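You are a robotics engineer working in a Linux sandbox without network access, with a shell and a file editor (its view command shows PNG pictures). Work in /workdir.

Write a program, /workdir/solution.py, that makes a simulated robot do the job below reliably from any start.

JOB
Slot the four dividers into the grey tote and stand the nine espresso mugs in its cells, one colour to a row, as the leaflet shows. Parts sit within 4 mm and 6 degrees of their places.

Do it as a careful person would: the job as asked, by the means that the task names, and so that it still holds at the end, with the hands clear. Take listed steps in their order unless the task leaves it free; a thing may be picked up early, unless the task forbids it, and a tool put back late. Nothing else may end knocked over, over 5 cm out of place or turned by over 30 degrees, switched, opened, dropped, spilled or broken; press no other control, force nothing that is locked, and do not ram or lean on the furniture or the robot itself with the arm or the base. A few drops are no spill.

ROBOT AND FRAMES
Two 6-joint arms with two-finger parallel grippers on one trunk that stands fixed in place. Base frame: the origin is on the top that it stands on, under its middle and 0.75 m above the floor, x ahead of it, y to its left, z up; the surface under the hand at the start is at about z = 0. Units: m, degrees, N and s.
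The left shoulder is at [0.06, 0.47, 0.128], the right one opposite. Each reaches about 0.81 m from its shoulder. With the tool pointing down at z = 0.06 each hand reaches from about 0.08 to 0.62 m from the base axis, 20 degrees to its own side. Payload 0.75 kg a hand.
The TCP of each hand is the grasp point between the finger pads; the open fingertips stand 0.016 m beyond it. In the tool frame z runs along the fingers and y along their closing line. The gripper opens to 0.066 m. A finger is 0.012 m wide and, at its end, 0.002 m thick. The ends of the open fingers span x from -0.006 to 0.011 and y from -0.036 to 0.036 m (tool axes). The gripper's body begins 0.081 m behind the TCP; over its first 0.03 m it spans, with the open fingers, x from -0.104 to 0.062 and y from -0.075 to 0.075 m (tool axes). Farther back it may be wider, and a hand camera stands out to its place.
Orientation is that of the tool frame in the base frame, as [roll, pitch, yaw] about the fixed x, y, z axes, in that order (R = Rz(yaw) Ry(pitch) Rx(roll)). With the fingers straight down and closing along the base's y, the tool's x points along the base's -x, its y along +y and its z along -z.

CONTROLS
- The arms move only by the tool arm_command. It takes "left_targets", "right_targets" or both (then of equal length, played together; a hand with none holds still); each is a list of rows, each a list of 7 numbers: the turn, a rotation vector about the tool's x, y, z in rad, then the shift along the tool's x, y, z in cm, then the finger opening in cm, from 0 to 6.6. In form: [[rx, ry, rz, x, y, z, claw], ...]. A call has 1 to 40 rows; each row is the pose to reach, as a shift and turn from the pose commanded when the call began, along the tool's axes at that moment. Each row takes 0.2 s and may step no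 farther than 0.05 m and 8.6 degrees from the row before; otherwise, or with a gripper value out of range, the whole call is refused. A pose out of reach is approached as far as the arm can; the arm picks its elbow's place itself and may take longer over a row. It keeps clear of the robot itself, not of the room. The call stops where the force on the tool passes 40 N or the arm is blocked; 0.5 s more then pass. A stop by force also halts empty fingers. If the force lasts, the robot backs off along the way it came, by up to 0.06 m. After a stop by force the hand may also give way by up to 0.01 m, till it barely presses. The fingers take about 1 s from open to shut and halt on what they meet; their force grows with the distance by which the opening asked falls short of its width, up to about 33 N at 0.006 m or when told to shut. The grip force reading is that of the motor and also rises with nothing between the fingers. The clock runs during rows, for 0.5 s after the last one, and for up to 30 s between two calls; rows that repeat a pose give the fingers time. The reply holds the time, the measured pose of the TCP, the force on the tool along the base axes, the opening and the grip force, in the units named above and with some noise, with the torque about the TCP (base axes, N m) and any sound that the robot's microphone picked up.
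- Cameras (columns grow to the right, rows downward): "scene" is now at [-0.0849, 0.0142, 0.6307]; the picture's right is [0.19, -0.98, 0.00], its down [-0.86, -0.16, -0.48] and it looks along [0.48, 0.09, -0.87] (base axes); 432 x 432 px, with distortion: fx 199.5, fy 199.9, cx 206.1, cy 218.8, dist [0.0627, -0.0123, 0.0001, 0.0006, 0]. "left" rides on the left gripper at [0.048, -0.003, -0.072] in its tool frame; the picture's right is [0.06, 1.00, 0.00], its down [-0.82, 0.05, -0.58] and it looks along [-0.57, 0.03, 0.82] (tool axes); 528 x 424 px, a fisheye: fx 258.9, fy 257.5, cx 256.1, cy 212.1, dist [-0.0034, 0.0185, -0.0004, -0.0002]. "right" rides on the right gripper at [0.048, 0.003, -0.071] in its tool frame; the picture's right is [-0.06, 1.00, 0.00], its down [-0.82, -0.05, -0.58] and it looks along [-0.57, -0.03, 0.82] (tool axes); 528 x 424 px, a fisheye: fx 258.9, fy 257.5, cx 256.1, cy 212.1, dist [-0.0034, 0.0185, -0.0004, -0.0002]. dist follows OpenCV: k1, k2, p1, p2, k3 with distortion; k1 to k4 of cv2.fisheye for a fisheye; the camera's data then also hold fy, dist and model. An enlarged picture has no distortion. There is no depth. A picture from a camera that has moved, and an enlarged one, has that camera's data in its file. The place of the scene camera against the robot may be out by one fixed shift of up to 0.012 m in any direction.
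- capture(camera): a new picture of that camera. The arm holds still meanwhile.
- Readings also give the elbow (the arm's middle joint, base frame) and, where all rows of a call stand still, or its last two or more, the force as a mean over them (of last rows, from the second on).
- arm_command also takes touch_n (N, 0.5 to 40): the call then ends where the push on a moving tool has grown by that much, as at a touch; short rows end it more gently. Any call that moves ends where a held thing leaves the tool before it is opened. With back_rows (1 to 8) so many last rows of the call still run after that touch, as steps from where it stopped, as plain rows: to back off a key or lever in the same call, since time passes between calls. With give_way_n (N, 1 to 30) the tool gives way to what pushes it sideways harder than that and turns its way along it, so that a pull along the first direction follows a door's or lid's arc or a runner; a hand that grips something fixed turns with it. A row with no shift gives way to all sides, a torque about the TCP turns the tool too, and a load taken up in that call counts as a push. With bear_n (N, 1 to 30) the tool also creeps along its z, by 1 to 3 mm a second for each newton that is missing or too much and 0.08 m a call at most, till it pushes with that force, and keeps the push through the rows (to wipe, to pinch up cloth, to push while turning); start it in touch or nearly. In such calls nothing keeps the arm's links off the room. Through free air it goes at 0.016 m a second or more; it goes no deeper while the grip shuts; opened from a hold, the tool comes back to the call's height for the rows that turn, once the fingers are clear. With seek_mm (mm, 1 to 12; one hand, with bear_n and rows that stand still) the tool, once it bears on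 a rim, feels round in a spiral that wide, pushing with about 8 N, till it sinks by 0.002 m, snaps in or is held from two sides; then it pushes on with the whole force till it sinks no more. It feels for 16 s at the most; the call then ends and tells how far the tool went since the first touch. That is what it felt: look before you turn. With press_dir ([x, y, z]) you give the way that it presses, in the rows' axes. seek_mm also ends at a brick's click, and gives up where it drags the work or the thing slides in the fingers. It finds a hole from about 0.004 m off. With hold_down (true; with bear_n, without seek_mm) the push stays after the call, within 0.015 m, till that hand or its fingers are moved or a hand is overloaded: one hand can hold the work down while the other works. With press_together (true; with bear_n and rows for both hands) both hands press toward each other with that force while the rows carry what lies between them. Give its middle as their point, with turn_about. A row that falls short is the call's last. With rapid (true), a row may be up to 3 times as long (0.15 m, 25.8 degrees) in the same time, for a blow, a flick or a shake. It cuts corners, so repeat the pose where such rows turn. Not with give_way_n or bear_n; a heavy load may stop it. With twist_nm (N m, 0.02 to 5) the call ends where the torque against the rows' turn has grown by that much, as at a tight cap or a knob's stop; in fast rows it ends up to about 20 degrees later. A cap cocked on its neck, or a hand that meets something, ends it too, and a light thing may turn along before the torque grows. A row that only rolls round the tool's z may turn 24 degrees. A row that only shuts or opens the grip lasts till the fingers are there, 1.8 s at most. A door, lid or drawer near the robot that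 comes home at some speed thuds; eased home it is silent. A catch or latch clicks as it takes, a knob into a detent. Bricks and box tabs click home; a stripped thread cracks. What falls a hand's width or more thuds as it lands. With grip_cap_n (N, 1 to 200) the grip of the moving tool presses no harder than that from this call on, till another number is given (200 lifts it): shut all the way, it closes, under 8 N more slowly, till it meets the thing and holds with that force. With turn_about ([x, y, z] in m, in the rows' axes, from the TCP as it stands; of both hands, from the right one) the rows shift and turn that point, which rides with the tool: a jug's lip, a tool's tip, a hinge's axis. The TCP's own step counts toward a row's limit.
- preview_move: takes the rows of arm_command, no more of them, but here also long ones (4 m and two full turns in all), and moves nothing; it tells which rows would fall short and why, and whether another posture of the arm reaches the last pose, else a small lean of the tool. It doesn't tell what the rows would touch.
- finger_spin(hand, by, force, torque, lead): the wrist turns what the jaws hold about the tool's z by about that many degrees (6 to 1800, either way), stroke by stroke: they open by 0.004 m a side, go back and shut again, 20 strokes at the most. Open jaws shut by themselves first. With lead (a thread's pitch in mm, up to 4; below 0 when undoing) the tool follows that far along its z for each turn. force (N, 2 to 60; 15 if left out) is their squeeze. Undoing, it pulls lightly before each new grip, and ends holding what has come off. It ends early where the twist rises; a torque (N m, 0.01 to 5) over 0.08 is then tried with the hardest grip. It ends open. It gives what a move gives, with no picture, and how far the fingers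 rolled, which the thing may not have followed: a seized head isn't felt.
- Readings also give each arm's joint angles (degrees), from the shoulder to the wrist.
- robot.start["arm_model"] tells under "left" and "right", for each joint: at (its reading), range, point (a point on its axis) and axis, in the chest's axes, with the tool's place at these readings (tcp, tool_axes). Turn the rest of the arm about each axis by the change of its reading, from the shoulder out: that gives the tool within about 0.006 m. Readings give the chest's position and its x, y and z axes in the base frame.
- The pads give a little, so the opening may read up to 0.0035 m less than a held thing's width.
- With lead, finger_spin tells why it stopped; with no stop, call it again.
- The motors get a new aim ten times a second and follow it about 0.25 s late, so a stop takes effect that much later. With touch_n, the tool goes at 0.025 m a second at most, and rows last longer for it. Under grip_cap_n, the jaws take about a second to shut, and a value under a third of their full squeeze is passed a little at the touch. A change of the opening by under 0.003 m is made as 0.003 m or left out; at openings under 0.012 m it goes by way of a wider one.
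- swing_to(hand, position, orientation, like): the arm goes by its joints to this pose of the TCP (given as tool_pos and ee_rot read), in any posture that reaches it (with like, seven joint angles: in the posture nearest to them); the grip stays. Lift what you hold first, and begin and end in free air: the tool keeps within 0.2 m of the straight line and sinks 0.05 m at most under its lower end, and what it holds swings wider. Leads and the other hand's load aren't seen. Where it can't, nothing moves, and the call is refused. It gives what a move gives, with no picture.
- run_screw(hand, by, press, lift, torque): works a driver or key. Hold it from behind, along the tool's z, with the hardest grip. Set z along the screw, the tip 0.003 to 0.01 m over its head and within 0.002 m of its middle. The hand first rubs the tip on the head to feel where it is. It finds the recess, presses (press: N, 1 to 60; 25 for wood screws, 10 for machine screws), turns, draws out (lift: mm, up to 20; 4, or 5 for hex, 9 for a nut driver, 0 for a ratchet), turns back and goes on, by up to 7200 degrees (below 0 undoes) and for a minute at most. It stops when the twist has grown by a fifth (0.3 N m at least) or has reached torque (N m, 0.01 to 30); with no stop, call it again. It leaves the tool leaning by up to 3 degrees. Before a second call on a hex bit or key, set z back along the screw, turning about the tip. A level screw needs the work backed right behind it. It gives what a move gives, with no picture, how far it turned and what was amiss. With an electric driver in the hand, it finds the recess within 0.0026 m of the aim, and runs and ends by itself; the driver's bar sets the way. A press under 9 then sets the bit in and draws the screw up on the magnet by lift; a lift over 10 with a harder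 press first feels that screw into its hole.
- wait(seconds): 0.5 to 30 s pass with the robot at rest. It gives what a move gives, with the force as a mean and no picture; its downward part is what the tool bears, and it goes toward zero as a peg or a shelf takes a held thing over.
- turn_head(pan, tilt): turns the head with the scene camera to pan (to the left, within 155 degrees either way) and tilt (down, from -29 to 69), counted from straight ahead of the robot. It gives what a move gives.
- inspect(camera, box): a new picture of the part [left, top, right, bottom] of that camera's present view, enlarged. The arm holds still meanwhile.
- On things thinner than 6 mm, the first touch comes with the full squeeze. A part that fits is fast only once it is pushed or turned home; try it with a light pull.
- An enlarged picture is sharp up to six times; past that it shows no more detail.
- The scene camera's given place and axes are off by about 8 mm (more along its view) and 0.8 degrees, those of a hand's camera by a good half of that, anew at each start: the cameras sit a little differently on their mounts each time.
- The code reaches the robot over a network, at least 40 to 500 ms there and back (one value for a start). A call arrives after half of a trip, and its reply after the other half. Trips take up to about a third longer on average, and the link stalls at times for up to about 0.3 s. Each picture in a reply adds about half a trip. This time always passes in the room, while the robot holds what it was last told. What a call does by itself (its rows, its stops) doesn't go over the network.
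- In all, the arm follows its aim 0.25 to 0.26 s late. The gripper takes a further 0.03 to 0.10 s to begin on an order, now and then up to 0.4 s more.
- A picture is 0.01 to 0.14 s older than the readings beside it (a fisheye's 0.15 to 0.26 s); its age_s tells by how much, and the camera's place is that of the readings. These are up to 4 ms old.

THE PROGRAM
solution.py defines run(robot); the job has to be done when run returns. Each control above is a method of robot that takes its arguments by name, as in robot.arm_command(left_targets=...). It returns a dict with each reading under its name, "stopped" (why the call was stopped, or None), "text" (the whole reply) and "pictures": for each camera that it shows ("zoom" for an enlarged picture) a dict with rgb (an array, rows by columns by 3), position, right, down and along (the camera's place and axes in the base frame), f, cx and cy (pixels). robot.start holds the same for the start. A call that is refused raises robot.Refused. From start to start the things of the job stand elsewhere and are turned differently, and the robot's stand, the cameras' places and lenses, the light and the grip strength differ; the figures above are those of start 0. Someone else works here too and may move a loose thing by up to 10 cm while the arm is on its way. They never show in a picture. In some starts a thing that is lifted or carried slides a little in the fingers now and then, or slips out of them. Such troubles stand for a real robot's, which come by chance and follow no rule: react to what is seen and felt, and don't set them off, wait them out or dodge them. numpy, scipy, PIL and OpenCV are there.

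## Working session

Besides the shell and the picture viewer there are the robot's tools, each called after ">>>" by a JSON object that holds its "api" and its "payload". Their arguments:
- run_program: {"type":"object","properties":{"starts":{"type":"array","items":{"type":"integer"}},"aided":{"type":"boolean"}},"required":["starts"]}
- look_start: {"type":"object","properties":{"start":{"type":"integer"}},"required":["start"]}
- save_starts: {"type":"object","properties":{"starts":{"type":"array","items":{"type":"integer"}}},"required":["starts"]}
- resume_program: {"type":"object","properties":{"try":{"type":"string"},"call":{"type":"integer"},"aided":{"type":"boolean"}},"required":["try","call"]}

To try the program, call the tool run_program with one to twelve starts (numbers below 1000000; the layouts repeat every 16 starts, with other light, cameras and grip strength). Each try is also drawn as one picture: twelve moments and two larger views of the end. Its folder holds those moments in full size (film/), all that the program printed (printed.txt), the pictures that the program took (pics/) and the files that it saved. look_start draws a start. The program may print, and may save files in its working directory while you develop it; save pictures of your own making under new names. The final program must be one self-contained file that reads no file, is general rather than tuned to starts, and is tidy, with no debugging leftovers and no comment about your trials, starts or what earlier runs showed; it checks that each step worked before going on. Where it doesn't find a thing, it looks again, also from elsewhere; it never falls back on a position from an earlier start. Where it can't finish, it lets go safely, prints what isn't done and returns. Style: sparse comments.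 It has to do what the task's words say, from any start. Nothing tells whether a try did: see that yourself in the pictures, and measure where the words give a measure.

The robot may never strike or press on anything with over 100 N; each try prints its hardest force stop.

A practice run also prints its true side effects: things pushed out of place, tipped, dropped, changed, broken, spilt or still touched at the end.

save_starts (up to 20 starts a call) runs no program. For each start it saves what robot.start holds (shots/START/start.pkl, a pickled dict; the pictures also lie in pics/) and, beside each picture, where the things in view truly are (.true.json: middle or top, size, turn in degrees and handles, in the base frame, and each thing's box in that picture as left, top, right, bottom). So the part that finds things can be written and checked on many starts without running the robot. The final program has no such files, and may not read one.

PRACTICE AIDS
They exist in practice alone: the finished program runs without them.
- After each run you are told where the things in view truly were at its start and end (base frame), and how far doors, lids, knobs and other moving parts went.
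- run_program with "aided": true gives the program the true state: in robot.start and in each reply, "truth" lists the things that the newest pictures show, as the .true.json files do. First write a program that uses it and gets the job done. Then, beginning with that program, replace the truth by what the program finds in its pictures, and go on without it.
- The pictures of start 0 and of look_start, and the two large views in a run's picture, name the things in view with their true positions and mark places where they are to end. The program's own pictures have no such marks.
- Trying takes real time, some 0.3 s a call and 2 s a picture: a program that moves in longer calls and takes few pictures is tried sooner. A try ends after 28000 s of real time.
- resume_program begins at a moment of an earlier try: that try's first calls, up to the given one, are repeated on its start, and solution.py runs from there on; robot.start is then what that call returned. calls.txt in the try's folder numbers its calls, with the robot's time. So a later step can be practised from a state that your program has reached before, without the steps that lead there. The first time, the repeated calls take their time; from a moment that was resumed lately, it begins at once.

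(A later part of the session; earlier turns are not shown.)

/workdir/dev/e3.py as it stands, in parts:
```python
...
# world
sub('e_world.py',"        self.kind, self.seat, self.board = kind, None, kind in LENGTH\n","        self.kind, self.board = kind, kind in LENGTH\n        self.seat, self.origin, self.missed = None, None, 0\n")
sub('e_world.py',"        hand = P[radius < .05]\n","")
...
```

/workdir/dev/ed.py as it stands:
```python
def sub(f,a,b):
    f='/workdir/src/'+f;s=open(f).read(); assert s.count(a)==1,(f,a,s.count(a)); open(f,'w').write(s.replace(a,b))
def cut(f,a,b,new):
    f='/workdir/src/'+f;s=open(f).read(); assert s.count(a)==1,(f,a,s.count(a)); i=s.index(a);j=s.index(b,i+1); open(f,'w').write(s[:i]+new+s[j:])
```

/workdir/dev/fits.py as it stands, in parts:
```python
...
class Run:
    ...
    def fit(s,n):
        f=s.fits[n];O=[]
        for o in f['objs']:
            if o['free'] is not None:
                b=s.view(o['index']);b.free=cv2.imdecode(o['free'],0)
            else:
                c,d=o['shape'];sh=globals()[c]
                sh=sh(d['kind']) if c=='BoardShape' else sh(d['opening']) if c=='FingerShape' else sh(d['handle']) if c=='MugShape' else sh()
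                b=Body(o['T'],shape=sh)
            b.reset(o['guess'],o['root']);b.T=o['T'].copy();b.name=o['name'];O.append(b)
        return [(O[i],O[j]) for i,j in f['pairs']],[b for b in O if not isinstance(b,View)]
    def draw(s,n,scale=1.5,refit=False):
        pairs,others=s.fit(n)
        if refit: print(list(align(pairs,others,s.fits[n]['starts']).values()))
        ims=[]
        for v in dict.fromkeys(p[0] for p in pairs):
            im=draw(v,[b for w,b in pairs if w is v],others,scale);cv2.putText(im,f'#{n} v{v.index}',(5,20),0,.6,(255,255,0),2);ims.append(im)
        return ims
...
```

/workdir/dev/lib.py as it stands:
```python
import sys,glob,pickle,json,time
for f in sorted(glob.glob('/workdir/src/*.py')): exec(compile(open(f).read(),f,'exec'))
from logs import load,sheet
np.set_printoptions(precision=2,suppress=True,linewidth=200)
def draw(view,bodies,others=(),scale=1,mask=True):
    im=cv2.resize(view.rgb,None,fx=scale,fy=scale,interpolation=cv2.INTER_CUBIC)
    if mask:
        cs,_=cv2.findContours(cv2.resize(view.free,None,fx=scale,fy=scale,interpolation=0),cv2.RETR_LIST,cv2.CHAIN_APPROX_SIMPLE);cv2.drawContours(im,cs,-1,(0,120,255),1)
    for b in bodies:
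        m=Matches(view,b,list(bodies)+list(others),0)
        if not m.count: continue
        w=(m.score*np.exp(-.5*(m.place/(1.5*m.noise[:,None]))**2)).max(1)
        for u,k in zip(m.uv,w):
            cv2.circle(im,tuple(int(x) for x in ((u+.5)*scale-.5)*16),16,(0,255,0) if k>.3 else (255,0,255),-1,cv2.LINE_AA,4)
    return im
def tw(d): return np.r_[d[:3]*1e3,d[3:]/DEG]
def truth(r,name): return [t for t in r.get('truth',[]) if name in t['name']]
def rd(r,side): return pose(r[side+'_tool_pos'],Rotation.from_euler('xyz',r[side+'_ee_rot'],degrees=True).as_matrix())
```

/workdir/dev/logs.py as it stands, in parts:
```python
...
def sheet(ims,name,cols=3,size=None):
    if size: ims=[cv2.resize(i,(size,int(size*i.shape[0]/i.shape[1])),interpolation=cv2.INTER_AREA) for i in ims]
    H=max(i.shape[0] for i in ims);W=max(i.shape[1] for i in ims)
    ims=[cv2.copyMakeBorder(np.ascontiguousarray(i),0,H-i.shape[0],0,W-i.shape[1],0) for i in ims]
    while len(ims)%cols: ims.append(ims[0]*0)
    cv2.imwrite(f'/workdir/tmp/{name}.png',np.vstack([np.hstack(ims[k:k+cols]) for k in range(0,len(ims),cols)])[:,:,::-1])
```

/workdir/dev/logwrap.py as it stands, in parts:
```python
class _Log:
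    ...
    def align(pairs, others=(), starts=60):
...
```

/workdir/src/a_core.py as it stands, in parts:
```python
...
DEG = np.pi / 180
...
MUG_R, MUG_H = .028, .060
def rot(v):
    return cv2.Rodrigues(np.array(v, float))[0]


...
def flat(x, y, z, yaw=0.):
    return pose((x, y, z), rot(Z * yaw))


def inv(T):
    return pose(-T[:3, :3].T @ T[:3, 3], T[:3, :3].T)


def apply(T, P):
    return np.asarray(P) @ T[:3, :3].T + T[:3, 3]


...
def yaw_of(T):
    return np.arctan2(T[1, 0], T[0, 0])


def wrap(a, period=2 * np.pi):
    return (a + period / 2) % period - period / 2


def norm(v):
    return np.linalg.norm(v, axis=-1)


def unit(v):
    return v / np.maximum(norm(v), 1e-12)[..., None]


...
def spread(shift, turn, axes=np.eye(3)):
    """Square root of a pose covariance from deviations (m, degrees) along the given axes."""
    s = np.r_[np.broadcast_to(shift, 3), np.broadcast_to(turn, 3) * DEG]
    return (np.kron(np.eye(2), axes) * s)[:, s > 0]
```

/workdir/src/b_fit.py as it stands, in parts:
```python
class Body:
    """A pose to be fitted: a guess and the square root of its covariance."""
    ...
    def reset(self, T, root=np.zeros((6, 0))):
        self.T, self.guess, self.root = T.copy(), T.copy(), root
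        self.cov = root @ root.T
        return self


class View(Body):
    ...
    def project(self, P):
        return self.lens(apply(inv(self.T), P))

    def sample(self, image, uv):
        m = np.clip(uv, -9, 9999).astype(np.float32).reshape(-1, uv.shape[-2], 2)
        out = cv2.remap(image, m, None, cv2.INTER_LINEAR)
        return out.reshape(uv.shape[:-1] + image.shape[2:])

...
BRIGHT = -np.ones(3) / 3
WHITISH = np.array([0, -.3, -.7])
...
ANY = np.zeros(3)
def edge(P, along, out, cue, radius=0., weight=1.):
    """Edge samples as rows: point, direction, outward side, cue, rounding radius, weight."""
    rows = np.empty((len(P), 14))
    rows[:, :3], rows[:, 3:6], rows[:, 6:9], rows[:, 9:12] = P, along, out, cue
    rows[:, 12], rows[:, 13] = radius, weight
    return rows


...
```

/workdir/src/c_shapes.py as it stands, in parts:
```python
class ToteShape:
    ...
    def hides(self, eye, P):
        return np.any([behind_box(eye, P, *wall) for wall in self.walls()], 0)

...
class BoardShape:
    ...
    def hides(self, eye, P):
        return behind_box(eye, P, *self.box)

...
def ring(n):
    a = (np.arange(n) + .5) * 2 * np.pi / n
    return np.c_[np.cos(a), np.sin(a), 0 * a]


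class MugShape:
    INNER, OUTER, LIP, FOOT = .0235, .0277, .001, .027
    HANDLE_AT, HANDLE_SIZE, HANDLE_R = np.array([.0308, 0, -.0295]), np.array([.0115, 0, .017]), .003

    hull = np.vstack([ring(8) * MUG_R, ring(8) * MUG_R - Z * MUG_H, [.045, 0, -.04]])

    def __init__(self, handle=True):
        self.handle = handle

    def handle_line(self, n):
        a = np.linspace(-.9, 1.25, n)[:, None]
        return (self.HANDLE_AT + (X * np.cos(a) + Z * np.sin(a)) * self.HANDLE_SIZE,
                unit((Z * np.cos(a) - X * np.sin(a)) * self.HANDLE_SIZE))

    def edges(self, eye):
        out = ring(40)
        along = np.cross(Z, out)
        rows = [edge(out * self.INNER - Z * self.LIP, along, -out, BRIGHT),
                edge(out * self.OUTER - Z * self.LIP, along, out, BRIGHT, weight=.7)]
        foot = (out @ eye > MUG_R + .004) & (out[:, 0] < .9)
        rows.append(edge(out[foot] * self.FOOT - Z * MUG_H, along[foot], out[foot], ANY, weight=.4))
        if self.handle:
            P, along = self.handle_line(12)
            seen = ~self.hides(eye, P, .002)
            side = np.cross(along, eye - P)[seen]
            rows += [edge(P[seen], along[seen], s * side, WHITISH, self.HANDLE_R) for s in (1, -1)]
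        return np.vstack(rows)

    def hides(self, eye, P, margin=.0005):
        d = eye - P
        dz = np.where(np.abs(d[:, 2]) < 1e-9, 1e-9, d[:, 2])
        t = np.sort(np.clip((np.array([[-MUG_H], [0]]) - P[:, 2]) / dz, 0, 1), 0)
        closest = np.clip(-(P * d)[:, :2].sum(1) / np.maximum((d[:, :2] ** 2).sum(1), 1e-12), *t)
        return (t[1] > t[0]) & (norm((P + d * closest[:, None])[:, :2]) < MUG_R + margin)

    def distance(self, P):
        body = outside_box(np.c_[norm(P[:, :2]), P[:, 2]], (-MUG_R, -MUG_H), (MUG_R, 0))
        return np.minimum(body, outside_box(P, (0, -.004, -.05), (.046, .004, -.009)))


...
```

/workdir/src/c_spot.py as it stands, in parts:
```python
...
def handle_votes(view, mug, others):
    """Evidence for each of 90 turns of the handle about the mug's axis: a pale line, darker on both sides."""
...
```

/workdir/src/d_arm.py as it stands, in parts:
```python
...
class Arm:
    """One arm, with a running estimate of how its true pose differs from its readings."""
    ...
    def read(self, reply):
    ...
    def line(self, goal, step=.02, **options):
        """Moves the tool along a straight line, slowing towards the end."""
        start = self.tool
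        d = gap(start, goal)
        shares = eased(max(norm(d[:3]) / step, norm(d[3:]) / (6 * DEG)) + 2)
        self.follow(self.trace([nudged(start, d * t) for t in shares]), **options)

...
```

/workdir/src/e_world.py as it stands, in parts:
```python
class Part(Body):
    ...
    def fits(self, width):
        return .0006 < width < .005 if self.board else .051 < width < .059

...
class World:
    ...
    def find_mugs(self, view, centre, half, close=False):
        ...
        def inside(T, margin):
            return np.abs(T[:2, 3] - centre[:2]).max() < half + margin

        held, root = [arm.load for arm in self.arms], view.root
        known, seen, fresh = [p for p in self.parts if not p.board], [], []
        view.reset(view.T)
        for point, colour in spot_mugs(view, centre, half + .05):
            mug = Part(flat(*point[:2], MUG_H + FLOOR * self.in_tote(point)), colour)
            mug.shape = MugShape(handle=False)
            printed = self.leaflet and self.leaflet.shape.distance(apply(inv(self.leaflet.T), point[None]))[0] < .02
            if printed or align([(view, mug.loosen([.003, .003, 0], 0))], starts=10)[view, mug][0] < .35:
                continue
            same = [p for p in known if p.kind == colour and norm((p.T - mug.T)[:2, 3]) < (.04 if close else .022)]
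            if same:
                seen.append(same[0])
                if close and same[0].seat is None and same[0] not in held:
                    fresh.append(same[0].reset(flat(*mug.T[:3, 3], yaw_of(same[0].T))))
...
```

```bash
cd /workdir/dev && python3 - <<'E'
from ed import *
cut('c_shapes.py',"class MugShape:","    def hides(self, eye, P, margin","""class MugShape:
    INNER, OUTER, LIP = .0235, .028, .0005
    HANDLE_AT, HANDLE_SIZE, HANDLE_R = np.array([.0312, 0, -.029]), np.array([.0111, 0, .0178]), .0034

    hull = np.vstack([ring(8) * MUG_R, ring(8) * MUG_R - Z * MUG_H, [.045, 0, -.04]])

    def __init__(self, *drawn):
        self.drawn = drawn or ('rings', 'handle')

    def handle_line(self, n):
        a = np.linspace(-.9, 1.25, n)[:, None]
        return (self.HANDLE_AT + (X * np.cos(a) + Z * np.sin(a)) * self.HANDLE_SIZE,
                unit((Z * np.cos(a) - X * np.sin(a)) * self.HANDLE_SIZE))

    def rings(self, eye):
        out = ring(40)
        along, near = np.cross(Z, out), out @ eye > MUG_R + .004
        foot = (near & (out[:, 0] < .9)) | (eye[2] < -MUG_H)
        rows = [edge(out[foot] * MUG_R - Z * MUG_H, along[foot], out[foot], ANY, weight=.4)]
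        if eye[2] < .012:
            return rows + [edge(out[near] * self.OUTER + Z * self.LIP, along[near], Z, ANY, .001)]
        return rows + [edge(out * self.INNER + Z * self.LIP, along, -out, BRIGHT),
                       edge(out * self.OUTER + Z * self.LIP, along, out, BRIGHT, weight=.7)]

    def sides(self, eye):
        turn = np.arccos(min(1, MUG_R / norm(eye[:2])))
        outs = [rot(Z * a) @ unit(eye * [1, 1, 0]) for a in (turn, -turn)]
        return [line(out * MUG_R, out * MUG_R - Z * MUG_H, out, ANY, step=.004) for out in outs]

    def handle(self, eye):
        P, along = self.handle_line(12)
        seen = ~self.hides(eye, P, .002)
        side = np.cross(along, eye - P)[seen]
        return [edge(P[seen], along[seen], s * side, WHITISH, self.HANDLE_R) for s in (1, -1)]

    def edges(self, eye):
        return np.vstack([rows for name in self.drawn for rows in getattr(self, name)(eye)])

""")
sub('e_world.py',"MugShape(handle=False)","MugShape('rings')")
s=open('fits.py').read()
s=s.replace("sh(d['handle']) if c=='MugShape'","sh(*d.get('drawn',('rings','handle')[:1+d.get('handle',1)])) if c=='MugShape'")
open('fits.py','w').write(s)
E
cat > t24.py <<'E'
from fits import *
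import collections
G=collections.defaultdict(list)
for run in ['015_start%d'%k for k in (2,3,4,6,7,9,10,11,14,15)]:
    r=Run(run);prev=-9
    for n,f in r.fits.items():
        if f['who']!='see_held_mug': continue
        new=n-prev>4;prev=n
        if not new: continue
        pairs,oth=r.fit(n);v,m=pairs[0];m.shape=MugShape();align(pairs)
        eye=apply(inv(m.T),v.T[:3,3]);az=np.arctan2(eye[1],eye[0])/DEG;el=np.arctan2(norm(eye[:2]),eye[2])/DEG
        R=[]
        for t in (0,-10,10,-20,20,-30,30):
            h=Body(m.T@flat(0,0,0,t*DEG),spread(0,[0,0,3],m.T[:3,:3]),MugShape('handle'))
            s,c=align([(v,h)],(),12)[v,h];R.append((s,c,yaw_of(inv(m.T)@h.T)/DEG))
        R=np.array(R);far=np.abs(R[:,2])>6
        G[(int(el//15*15),abs(az)>100)].append((R[0,0],R[0,1],R[far,0].max(),R[0,2]))
        if R[0,0]<R[far,0].max()+.1: print(run,n,'az %.0f el %.0f'%(az,el),R[0],R[np.argmax(R[:,0])])
for k in sorted(G): a=np.array(G[k]);print(k,len(a),'mean',a.mean(0),'min',a.min(0),'max',a.max(0))
E
python3 t24.py
```

```text
015_start2 259 az 27 el 8 [ 0.56 14.    0.  ] [ 0.56 14.    0.  ]
015_start3 466 az 18 el 55 [ 0.38 24.   -0.  ] [ 0.38 24.   -0.  ]
015_start3 534 az 16 el 7 [ 0.5  16.    0.27] [ 0.56 16.   31.37]
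015_start3 976 az 17 el 7 [ 0.51 16.    0.14] [ 0.6  16.   32.46]
015_start4 546 az 43 el 3 [ 0.49 14.    0.03] [  0.52  12.   -23.28]
015_start4 765 az 24 el 2 [ 0.57 14.    0.07] [ 0.57 14.    0.07]
015_start7 337 az 9 el 2 [ 0.57 12.    0.01] [ 0.59 12.   33.24]
015_start9 509 az 8 el 7 [ 0.49 14.    0.  ] [ 0.49 14.    0.  ]
015_start10 124 az -24 el 63 [ 0.28 24.   -0.01] [ 0.41 24.   16.22]
015_start10 163 az 156 el 2 [ 0.57 10.   -0.02] [  0.8    8.   -17.27]
015_start10 245 az 152 el 2 [ 0.65 10.   -0.  ] [  0.73  10.   -20.05]
015_start10 540 az 21 el 11 [ 0.5  18.    0.06] [ 0.5  18.    0.06]
015_start14 350 az 82 el 2 [ 0.68 12.    0.04] [  0.75  10.   -18.65]
015_start15 332 az 39 el 7 [ 0.43 14.   -0.03] [ 0.5  16.   33.32]
015_start15 376 az 25 el 8 [ 0.5  16.    0.02] [ 0.55 16.   33.82]
015_start15 453 az 42 el 8 [ 0.44 14.    0.06] [ 0.49 16.   33.72]
(0, np.False_) 23 mean [ 0.58 14.96  0.48  0.05] min [ 0.43 12.    0.26 -0.14] max [ 0.68 18.    0.75  0.27]
(0, np.True_) 8 mean [ 0.74  9.5   0.56 -0.01] min [ 0.57  8.    0.46 -0.03] max [ 0.85 12.    0.8   0.01]
(15, np.False_) 56 mean [ 0.62 17.79  0.21  0.  ] min [ 0.44 16.    0.   -0.02] max [ 0.75 20.    0.41  0.03]
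(30, np.False_) 31 mean [ 0.65 18.39  0.19  0.  ] min [ 0.32 16.    0.   -0.01] max [ 0.78 24.    0.43  0.06]
(45, np.False_) 8 mean [ 0.59 22.5   0.25 -0.  ] min [ 0.38 18.    0.11 -0.01] max [ 0.75 24.    0.38  0.  ]
(60, np.False_) 2 mean [ 0.4  24.    0.34 -0.01] min [ 0.28 24.    0.28 -0.01] max [ 0.53 24.    0.41  0.  ]
```

```bash
cd /workdir/dev && cat > t25.py <<'E'
from fits import *
R=[];C=[]
for run in ['015_start%d'%k for k in (2,3,4,6,7,8,9,10,11,13,14,15)]:
    r=Run(run)
    for n,f in r.fits.items():
        if f['who']!='examine' or f['objs'][f['pairs'][0][1]]['shape'][0]!='MugShape': continue
        pairs,oth=r.fit(n);v,m=pairs[0];far=r.fits[n-1]['who']=='find_mugs'
        tr=[t for t in r.truth[v.index]['truth'] if m.name in t['name'] and 'mug' in t['name']]
        if not tr: continue
        t=min(tr,key=lambda t:norm(np.array(t['centre'][:2])-m.T[:2,3]));m.shape=MugShape()
        votes=handle_votes(v,m,oth);votes=sum(np.roll(votes,k)*np.exp(-.5*(k/1.2)**2) for k in range(-3,4))/3
        k=np.argmax(votes);err=wrap(yaw_of(m.T)+k*4*DEG-t['yaw']*DEG)/DEG;fe=wrap(yaw_of(m.T)-t['yaw']*DEG)/DEG
        eye=apply(inv(m.T),v.T[:3,3]);second=np.roll(votes,-k)[7:-6].max()
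        R.append((far,votes[k],second,err,fe))
        if abs(err)>8 or abs(fe)>3.5 or votes[k]<1.5: print(run,n,'far' if far else 'near','vote %.1f second %.1f err %.0f fit err %.0f'%(votes[k],second,err,fe),'az %.0f el %.0f'%(np.arctan2(eye[1],eye[0])/DEG,np.arctan2(norm(eye[:2]),eye[2])/DEG))
R=np.array(R)
for far in(1,0): a=R[R[:,0]==far];print(far,len(a),np.percentile(a[:,1],[0,5,25,50,75]),a[:,3].std(),np.median(a[:,4]),np.median(abs(a[:,4])))
E
python3 t25.py
```

```text
015_start3 168 near vote -1.0 second -1.1 err -77 fit err 7 az 19 el 7
015_start7 216 near vote 0.2 second -1.0 err 0 fit err 0 az -179 el 3
015_start7 246 far vote 0.4 second 0.0 err 4 fit err 0 az 16 el 26
015_start7 247 near vote 1.2 second 0.0 err 4 fit err 0 az 17 el 39
015_start7 395 far vote 0.7 second -1.2 err -0 fit err -0 az -10 el 8
015_start7 396 near vote 1.0 second -0.8 err -0 fit err -0 az 4 el 12
015_start8 183 near vote -0.1 second -1.4 err 82 fit err -2 az 18 el 5
015_start9 542 far vote 1.4 second 0.0 err -1 fit err -1 az -1 el 30
015_start9 641 near vote -0.9 second -1.1 err -166 fit err 2 az 20 el 15
015_start10 121 far vote 0.0 second 0.0 err -22 fit err -22 az -6 el 31
015_start10 122 near vote 3.1 second 0.0 err -0 fit err -20 az -24 el 45
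015_start13 121 near vote 0.0 second 0.0 err 150 fit err 2 az 12 el 36
015_start13 258 far vote 1.4 second 0.0 err -1 fit err -1 az -2 el 28
015_start13 332 far vote 0.0 second 0.0 err 35 fit err 3 az 5 el 34
015_start13 333 near vote 2.0 second 0.0 err -0 fit err 8 az 6 el 49
015_start13 334 near vote 0.6 second 0.0 err -2 fit err 10 az 8 el 49
1 162 [0.   1.72 2.92 3.33 3.52] 3.444156679345971 -0.20744532023421033 0.5327406932414714
0 207 [-1.    1.88  3.14  3.42  3.66] 17.472974255751254 0.013377790512356465 0.5264951495097343
```

```bash
cd /workdir; grep -v "^    #" runs/015_start6/out.txt | awk '/^\[1[5-9][0-9] .*PLAN/{f=1} /PLAN blue/{f=0} f' | cut -c1-130 | head -60; grep -v "^    #" runs/015_start10/out.txt | grep -B4 "TROUBLE"
```

```text
  astray 0.76 [ 1.9  0.2  2.8  0.3 -1.   0.2]
  miss 0 [ 3.5 -0.4  2.9  4.3 -0.2  2.9  4.1 -0.6  3.5]
  astray 1.09 [ 3.5 -0.4  2.9  0.2 -0.8 -0.4]
  astray 1.09 [ 3.5 -0.4  2.9  0.2 -0.8 -0.4]
TROUBLE [343] left arm: out of reach
```

```bash
cd /workdir; grep -v "^    #" runs/015_start6/out.txt | awk '/PLAN short/{f=1} /PLAN blue/{f=0} f' | cut -c1-120 | head -70
```

```text
[401 t=547] PLAN short 0 [ 331.6 -156.6] 1 right turn 0 lean 24 shift -72 final 1.9s
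[401 t=547] fetch right short 
  approach [-0.5 -0.2 -1.1 -0.1  0.1 -0.1]
[415 t=578] put_in right 
  approach [-0.2  1.1  0.9  0.  -0.   0. ]
  miss 57 [-1.2 -1.1  5.5 -1.2 -1.8  6.9]
  approach [ 0.1 -0.5  0.9  0.  -0.   0.2]
  miss 57 [-0.8  0.9 -1.1 -0.8  1.7 -1.1]
  approach [-0.2  0.1 -0.1 -0.1  0.1 -0. ]
  miss 57 [ 0.3  1.2  0.5  0.3 -0.3  0.3]
  miss 31 [ 1.7  2.3 -0.3  1.  -1.7 16.9]
  miss 31 [-0.6  1.3 -1.4 -0.6  0.8 -2.6]
  miss 0 [-0.9  0.2 -2.9 -0.9 -0.8 -1.4]
  VERIFY short True [ 0.  0. -0.  0.  0. -0.]
[454 t=622] PLAN short 1 [ 333.2 -226.8] 1 right turn 0 lean 0 shift -17 final 0.1s
[454 t=622] fetch right short 
  approach [-0.4 -0.5 -0.6 -0.2 -0.2  0.1]
[465 t=641] put_in right 
  approach [-0.8  0.6 -0.6 -0.1  0.   0.2]
  miss 57 [ 0.6  0.7  8.2  0.5 -1.2 10.9]
  approach [-1.  -0.9  0.  -0.1 -0.   0.2]
  miss 57 [ 1.   1.7  0.   1.   0.8 -0.8]
  approach [ 0.1 -1.2  0.1 -0.1 -0.   0. ]
  miss 57 [-0.4  2.   0.4 -0.4  1.7 -0.5]
  approach [-1.4 -0.1  1.1  0.1 -0.  -0.1]
  miss 57 [ 0.8  0.8  0.1  0.8  0.9 -2. ]
  miss 31 [-0.4  1.   0.9 -0.4  0.9 -0.7]
  miss 0 [-1.2 -0.3 -0.4 -1.2 -0.6  0.6]
  VERIFY short True [-0.  0. -0.  0.  0. -0.]
```

```bash
cd /workdir; grep -v "^    #" runs/015_start6/out.txt | awk '/PLAN long/{f=1} /PLAN short/{f=0} f' | cut -c1-120 | grep -v approach | head -90; for s in 2 3 4 7 8 9 10 11 13 14 15; do grep -E "PLAN (long|short)" runs/015_start$s/out.txt | awk '{printf "%s:%s/%s/%s ", $4, $(NF-8), $(NF-4), $(NF-2)} END{print ""}'; done
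```

```text
[39 t=48] PLAN long 0 [ 333.4 -191.9] 0 right turn 180 lean 12 shift 18 final 0.3s
[41 t=54] fetch right long 
[56 t=77] put_in right 
  miss 57 [-0.3  1.6  9.7 -0.3 -0.1  9.2]
  miss 57 [ 0.2 -0.3 -0.5  0.2 -0.   0.7]
  miss 31 [ 0.2  0.3  0.4  0.1 -1.1  0.2]
  miss 0 [-1.3  0.7 -1.  -1.3  0.5  1. ]
  VERIFY long True [ 0.  0. -0.  0.  0.  0.]
[85 t=108] search long
[89 t=121] survey True
  parts s(332,-155,0) s(333,-228,0) y(325,219,-36) r(418,220,-44) b(110,264,116) r(91,93,144) b(324,308,-52) r(423,339,3
[114 t=159] PLAN long 1 [ 375.9 -262.6] 0 right turn -0 lean -12 shift -1 final 6.8s
[116 t=164] fetch right long 
[129 t=188] put_in right 
  miss 57 [-4.4 -0.9  6.  -4.4 -0.4  7. ]
  miss 57 [-3.8  0.   1.6 -3.8 -0.   0.2]
  miss 57 [-3.1  1.   0.4 -3.1  1.6  0.2]
  miss 57 [-2.4  0.3 -1.2 -2.4  0.  -0.9]
  miss 57 [-2.2  0.  -0.1 -2.2  0.2  1. ]
  miss 57 [-1.   0.4 -0.2 -1.   0.5 -0.1]
  miss 31 [ -1.3   1.1  16.   -2.8   1.5 -10.6]
  miss 31 [-1.2  0.9 16.5 -2.6  1.8 -9. ]
  miss 31 [-1.   0.9 15.8 -2.3  2.4 -8.2]
  miss 57 [-3.5  1.3 11.6 -3.5  0.1  9.9]
  miss 57 [-0.7  0.1  0.2 -0.8 -0.9  1. ]
  miss 31 [-1.   0.9 15.3 -1.9  2.2 -5.1]
  miss 31 [ -0.9   2.1  14.2  -2.8   3.4 -15.4]
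TROUBLE [205] right arm: out of reach
right arm: out of reach
[205 t=278] clear_hands
[205 t=278] put_back right
[221 t=312] survey True
  parts s(332,-155,0) s(333,-227,0) y(325,219,-36) r(418,220,-44) b(110,264,116) r(91,93,144) b(324,308,-52) r(423,339,3
[231 t=312] search long
[231 t=312] survey True
  parts s(332,-155,0) s(333,-228,0) y(325,219,-36) r(418,220,-44) b(110,264,116) r(91,93,144) b(324,308,-52) r(423,339,3
[256 t=354] PLAN long 1 [ 375.9 -264.1] 0 right turn 180 lean 12 shift 4 final 7.2s
[258 t=360] fetch right long 
[269 t=377] put_in right 
  miss 57 [-5.5 -0.1  5.3 -5.5 -0.5  3.9]
  miss 57 [-2.4 -0.4  0.4 -2.4  0.3  1.4]
  miss 57 [-1.2 -0.5 -0.5 -1.2 -0.2  0.5]
  miss 31 [-1.2  2.  17.2 -2.5  1.1 -6.8]
  miss 31 [-1.9  1.  16.5 -3.4  0.8 -9.7]
  miss 31 [-1.3 -0.  16.7 -2.6  1.2 -8.1]
  miss 57 [-1.  -0.3 10.3 -1.  -0.7  9.3]
  miss 57 [-0.9 -0.2  0.3 -0.9 -0.2  1.8]
  miss 31 [-1.   1.1 17.4 -2.6  1.4 -9.7]
  miss 31 [-3.3  1.6 16.5 -4.2  2.2 -3.7]
TROUBLE [330] right arm: out of reach
right arm: out of reach
[330 t=454] clear_hands
[330 t=454] put_back right
[344 t=484] survey True
  parts l(351,-264,0) s(332,-155,0) s(333,-228,0) y(325,219,-36) r(418,220,-44) b(110,264,116) r(91,93,144) b(324,308,-5
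[354 t=484] PLAN long 1 [ 351.2 -264. ] 0 right turn 180 lean 0 shift 17 final 0.3s
[356 t=493] fetch right long 
[367 t=510] put_in right 
  miss 57 [-3.1 -0.1  5.8 -3.1 -0.6  8.5]
  miss 57 [-2.  -0.4  0.7 -2.  -0.2  1.2]
  miss 57 [ 0.4  0.1 -0.6  0.4 -0.6  2.8]
  miss 31 [-0.5  0.   2.2 -0.5 -0.8  1.2]
  miss 0 [-1.1  0.8 -1.8 -1.1  0.1  0.4]
  VERIFY long True [ 0. -0. -0.  0.  0.  0.]
long:right/0/17 long:right/0/-3 short:right/0/-17 short:right/0/-3 
long:right/12/4 long:right/0/3 short:right/24/-6 short:right/0/-3 
long:right/0/3 long:right/0/-3 short:right/0/-17 short:right/0/-3 
long:right/12/4 long:right/0/3 short:right/24/-6 short:right/0/-3 
long:right/12/18 long:right/0/3 short:right/24/-6 short:right/0/-3 
long:right/0/-3 long:right/0/-3 short:right/0/-3 short:right/0/-3 
long:right/0/-3 long:right/0/-3 short:right/0/-3 short:right/0/-3 
long:right/0/3 long:right/0/-3 short:right/12/-4 short:right/0/-3 
long:right/12/4 long:right/0/-3 short:right/-12/-13 short:right/0/-3 
long:right/12/18 long:right/0/17 short:right/24/-6 short:right/0/-3 
long:right/0/-3 long:right/0/-3 short:right/0/-3 short:right/0/-3 
```

```bash
cd /workdir; grep -E "#[0-9]+ (find_boards|examine)" runs/015_start6/out.txt | head -24 | cut -c1-170
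```

```text
    #29 find_boards v13:s71/176 | short(0.5 0.3)
    #30 find_boards v13:l40/182 | long(11.6 1.8)
    #31 find_boards v13:l48/182 | long(4.5 0.3)
    #32 find_boards v13:s70/176 | short(1.6 0.4)
    #44 examine v25:s79/145,l81/76,s74/142 | v25(1.3 0.1) short(0.5 0.2) long(2.0 0.8) short(0.9 0.7)
    #45 examine v26:s78/129,l79/69,s76/122 | v26(0.7 0.1) short(0.2 0.1) long(0.9 0.2) short(0.9 0.1)
    #46 examine v27:s78/127,l79/68,s75/124 | v27(0.5 0.1) short(0.1 0.1) long(0.1 0.1) short(0.2 0.1)
    #78 find_boards v49:l40/182 | long(11.6 1.7)
    #79 find_boards v49:s72/176 | short(2.0 0.4)
    #80 find_boards v49:s68/176 | short(1.7 0.4)
    #81 find_boards v50:s23/163 | short(3.0 0.2)
    #82 find_boards v50:l19/87 | long(6.6 0.6)
    #83 find_boards v55:l53/89 | long(1.4 0.3)
    #84 find_boards v55:s49/165 | short(4.1 0.4)
    #85 find_boards v55:s77/124 | short(13.2 0.4)
    #86 examine v56:s73/104,s74/160,l75/64 | v56(0.7 0.3) short(0.7 0.3) short(3.6 0.4) long(0.5 0.5)
    #87 examine v57:s77/63,s78/156,l69/64 | v57(0.5 0.2) short(0.4 0.2) short(0.5 0.2) long(0.2 0.2)
    #136 find_boards v105:l38/182 | long(11.8 1.5)
    #137 find_boards v105:s72/176 | short(2.0 0.4)
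    #138 find_boards v105:s68/176 | short(1.7 0.4)
    #162 find_boards v115:l39/182 | long(12.0 1.5)
    #163 find_boards v115:s72/176 | short(2.0 0.4)
    #164 find_boards v115:s68/176 | short(1.7 0.4)
    #165 find_boards v116:s24/163 | short(1.2 0.2)
```

```bash
cd /workdir/dev && python3 - <<'E'
from fits import *
r=Run('015_start6')
ims=r.draw(30,1.5)+r.draw(83,1.25)+r.draw(86,1.25)+r.draw(87,1.25)
n=[n for n,f in r.fits.items() if f['who']=='measure_load' and n>87][0]
ims+=r.draw(n,1.25)[:2]
sheet(ims,'a',3)
E
```

```text
(no output)
```

View /workdir/tmp/a.png

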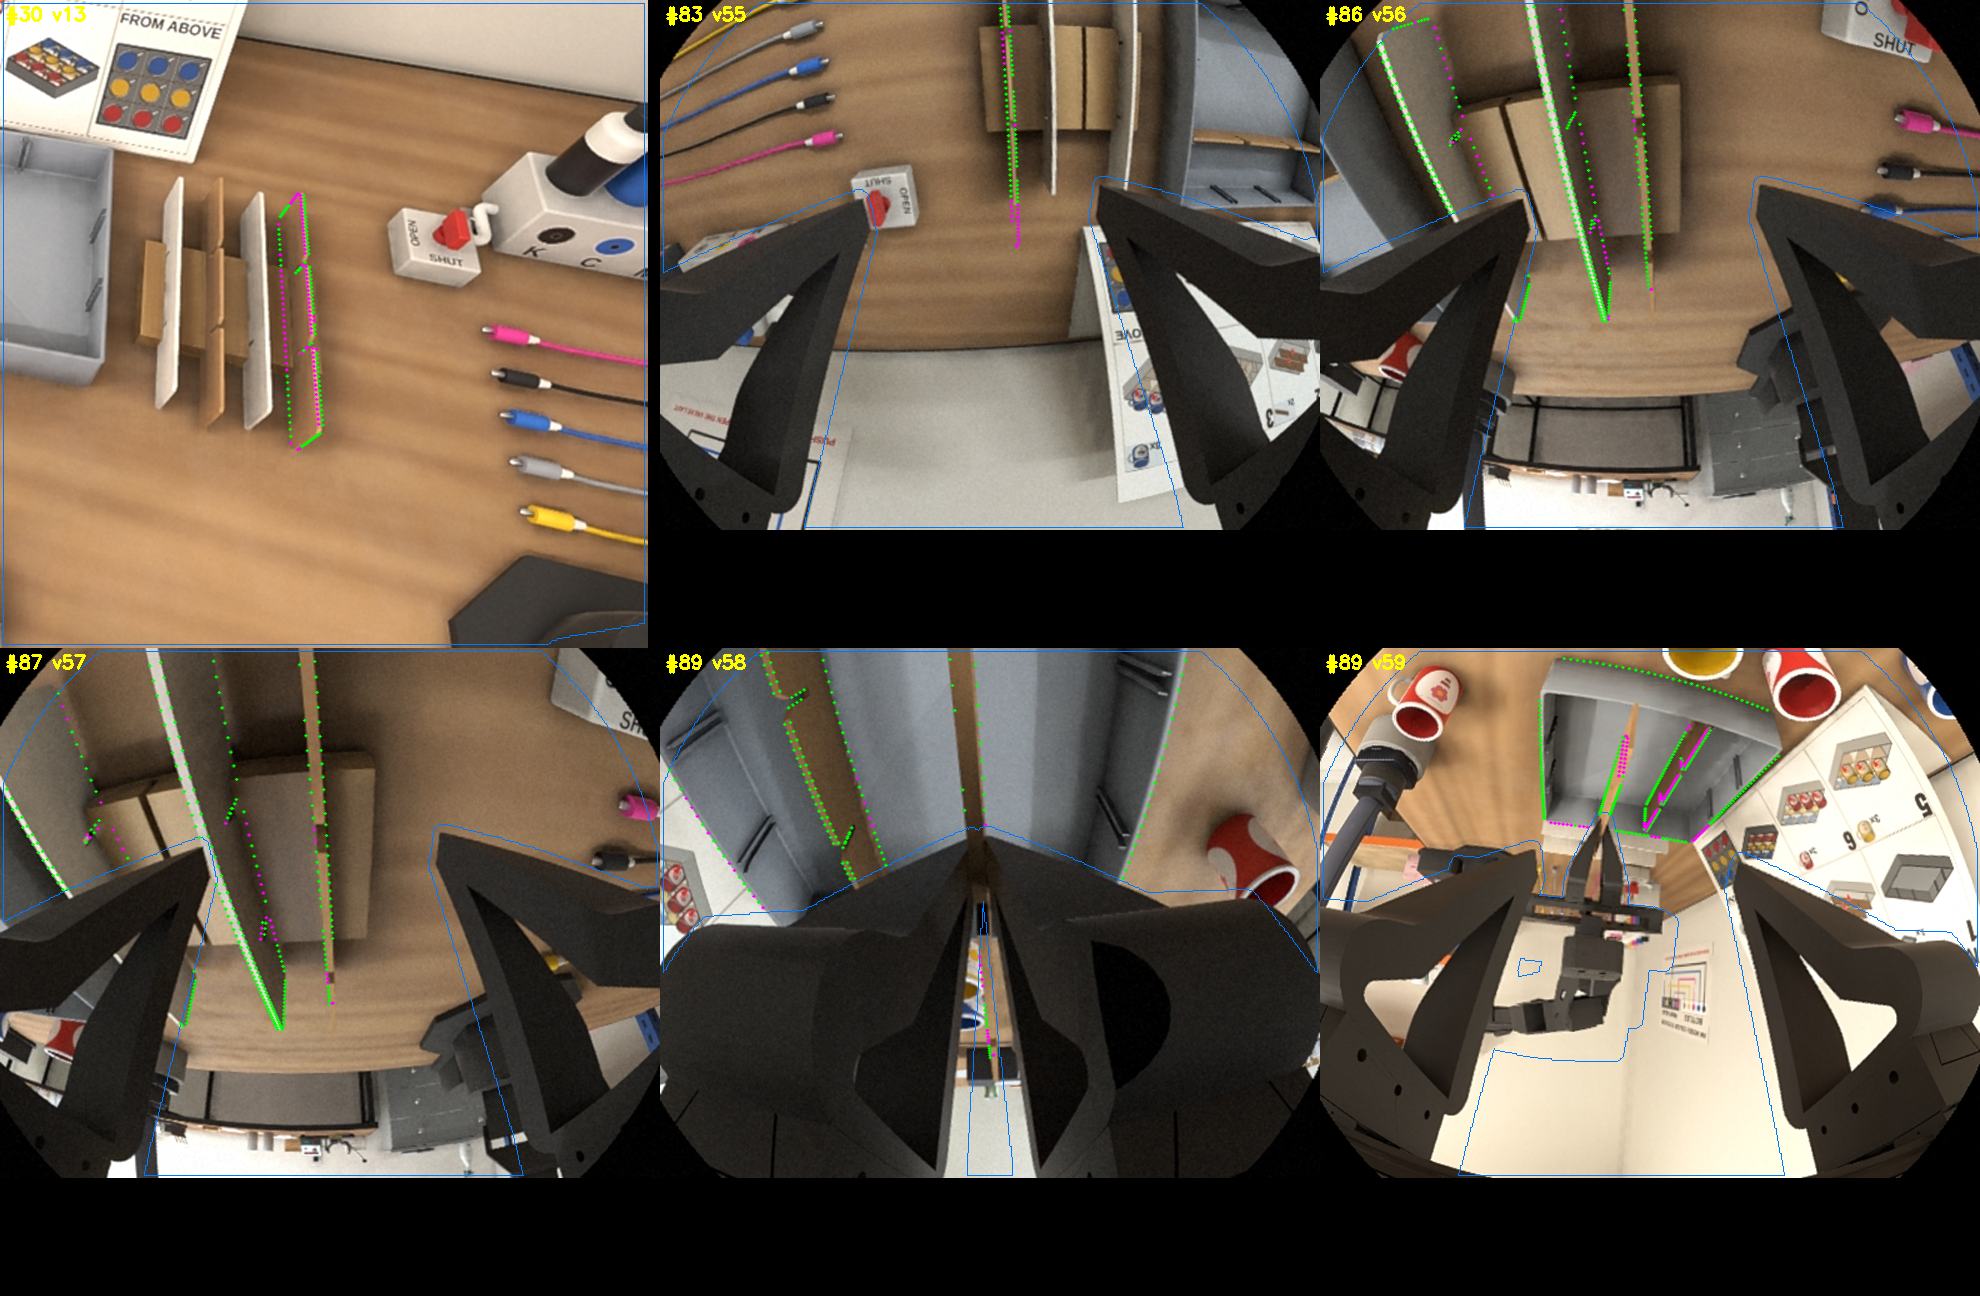

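```bash
cd /workdir/dev && cat > t26.py <<'E'
from fits import *
az,zz=np.meshgrid(np.arange(-180,180,2)*DEG,-np.arange(0,.0605,.001))
N=np.stack([np.cos(az),np.sin(az),0*az],-1);P=N*MUG_R+zz[...,None]*Z
S={k:[] for k in('red','blue','yellow')}
for run in ['015_start%d'%k for k in (3,7,11,15)]:
    r=Run(run)
    for n,f in r.fits.items():
        if f['who']!='examine' or f['objs'][f['pairs'][0][1]]['shape'][0]!='MugShape' or r.fits[n-1]['who']!='find_mugs': continue
        pairs,oth=r.fit(n);v=pairs[0][0];v.reset(v.T)
        for t in r.truth[v.index]['truth']:
            if 'mug' not in t['name'] or t['centre'][2]>.033: continue
            m=[b for b in oth if isinstance(b.shape,MugShape) and norm(b.T[:2,3]-t['centre'][:2])<.035]
            if not m or m[0] is pairs[0][1] or norm(m[0].T[:3,3]-v.T[:3,3])>.25: continue
            m=m[0];m.shape=MugShape('rings');m.reset(flat(*m.T[:3,3],t['yaw']*DEG),spread([.006,.006,0],0))
            if align([(v,m)],oth,20)[v,m][0]<.55: continue
            W=apply(m.T,P);eye=v.T[:3,3];ok=((N@m.T[:3,:3].T)*unit(eye-W)).sum(-1)>.35
            uv=v.project(W);ok&=v.sample(v.free,uv)>0
            c=v.sample(v.rgb.astype(np.float32),uv);c[~ok]=np.nan;S[m.name].append(c)
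ims=[cv2.resize(np.nan_to_num(np.nanmedian(S[k],0)).astype(np.uint8),None,fx=4,fy=4,interpolation=0) for k in S];print([len(s) for s in S.values()])
sheet(ims,'a',1)
print(Arm.JOINTS,np.array(r.L[0][2]['arm_model']['left']['range']))
E
python3 t26.py 2>/dev/null
```

```text
[21, 1, 15]
[0, 1, 3, 4, 5, 6] [[-175.  175.]
 [-104.   70.]
 [   0.    0.]
 [   2.  178.]
 [-175.  175.]
 [-105.  126.]
 [-175.  175.]]
```

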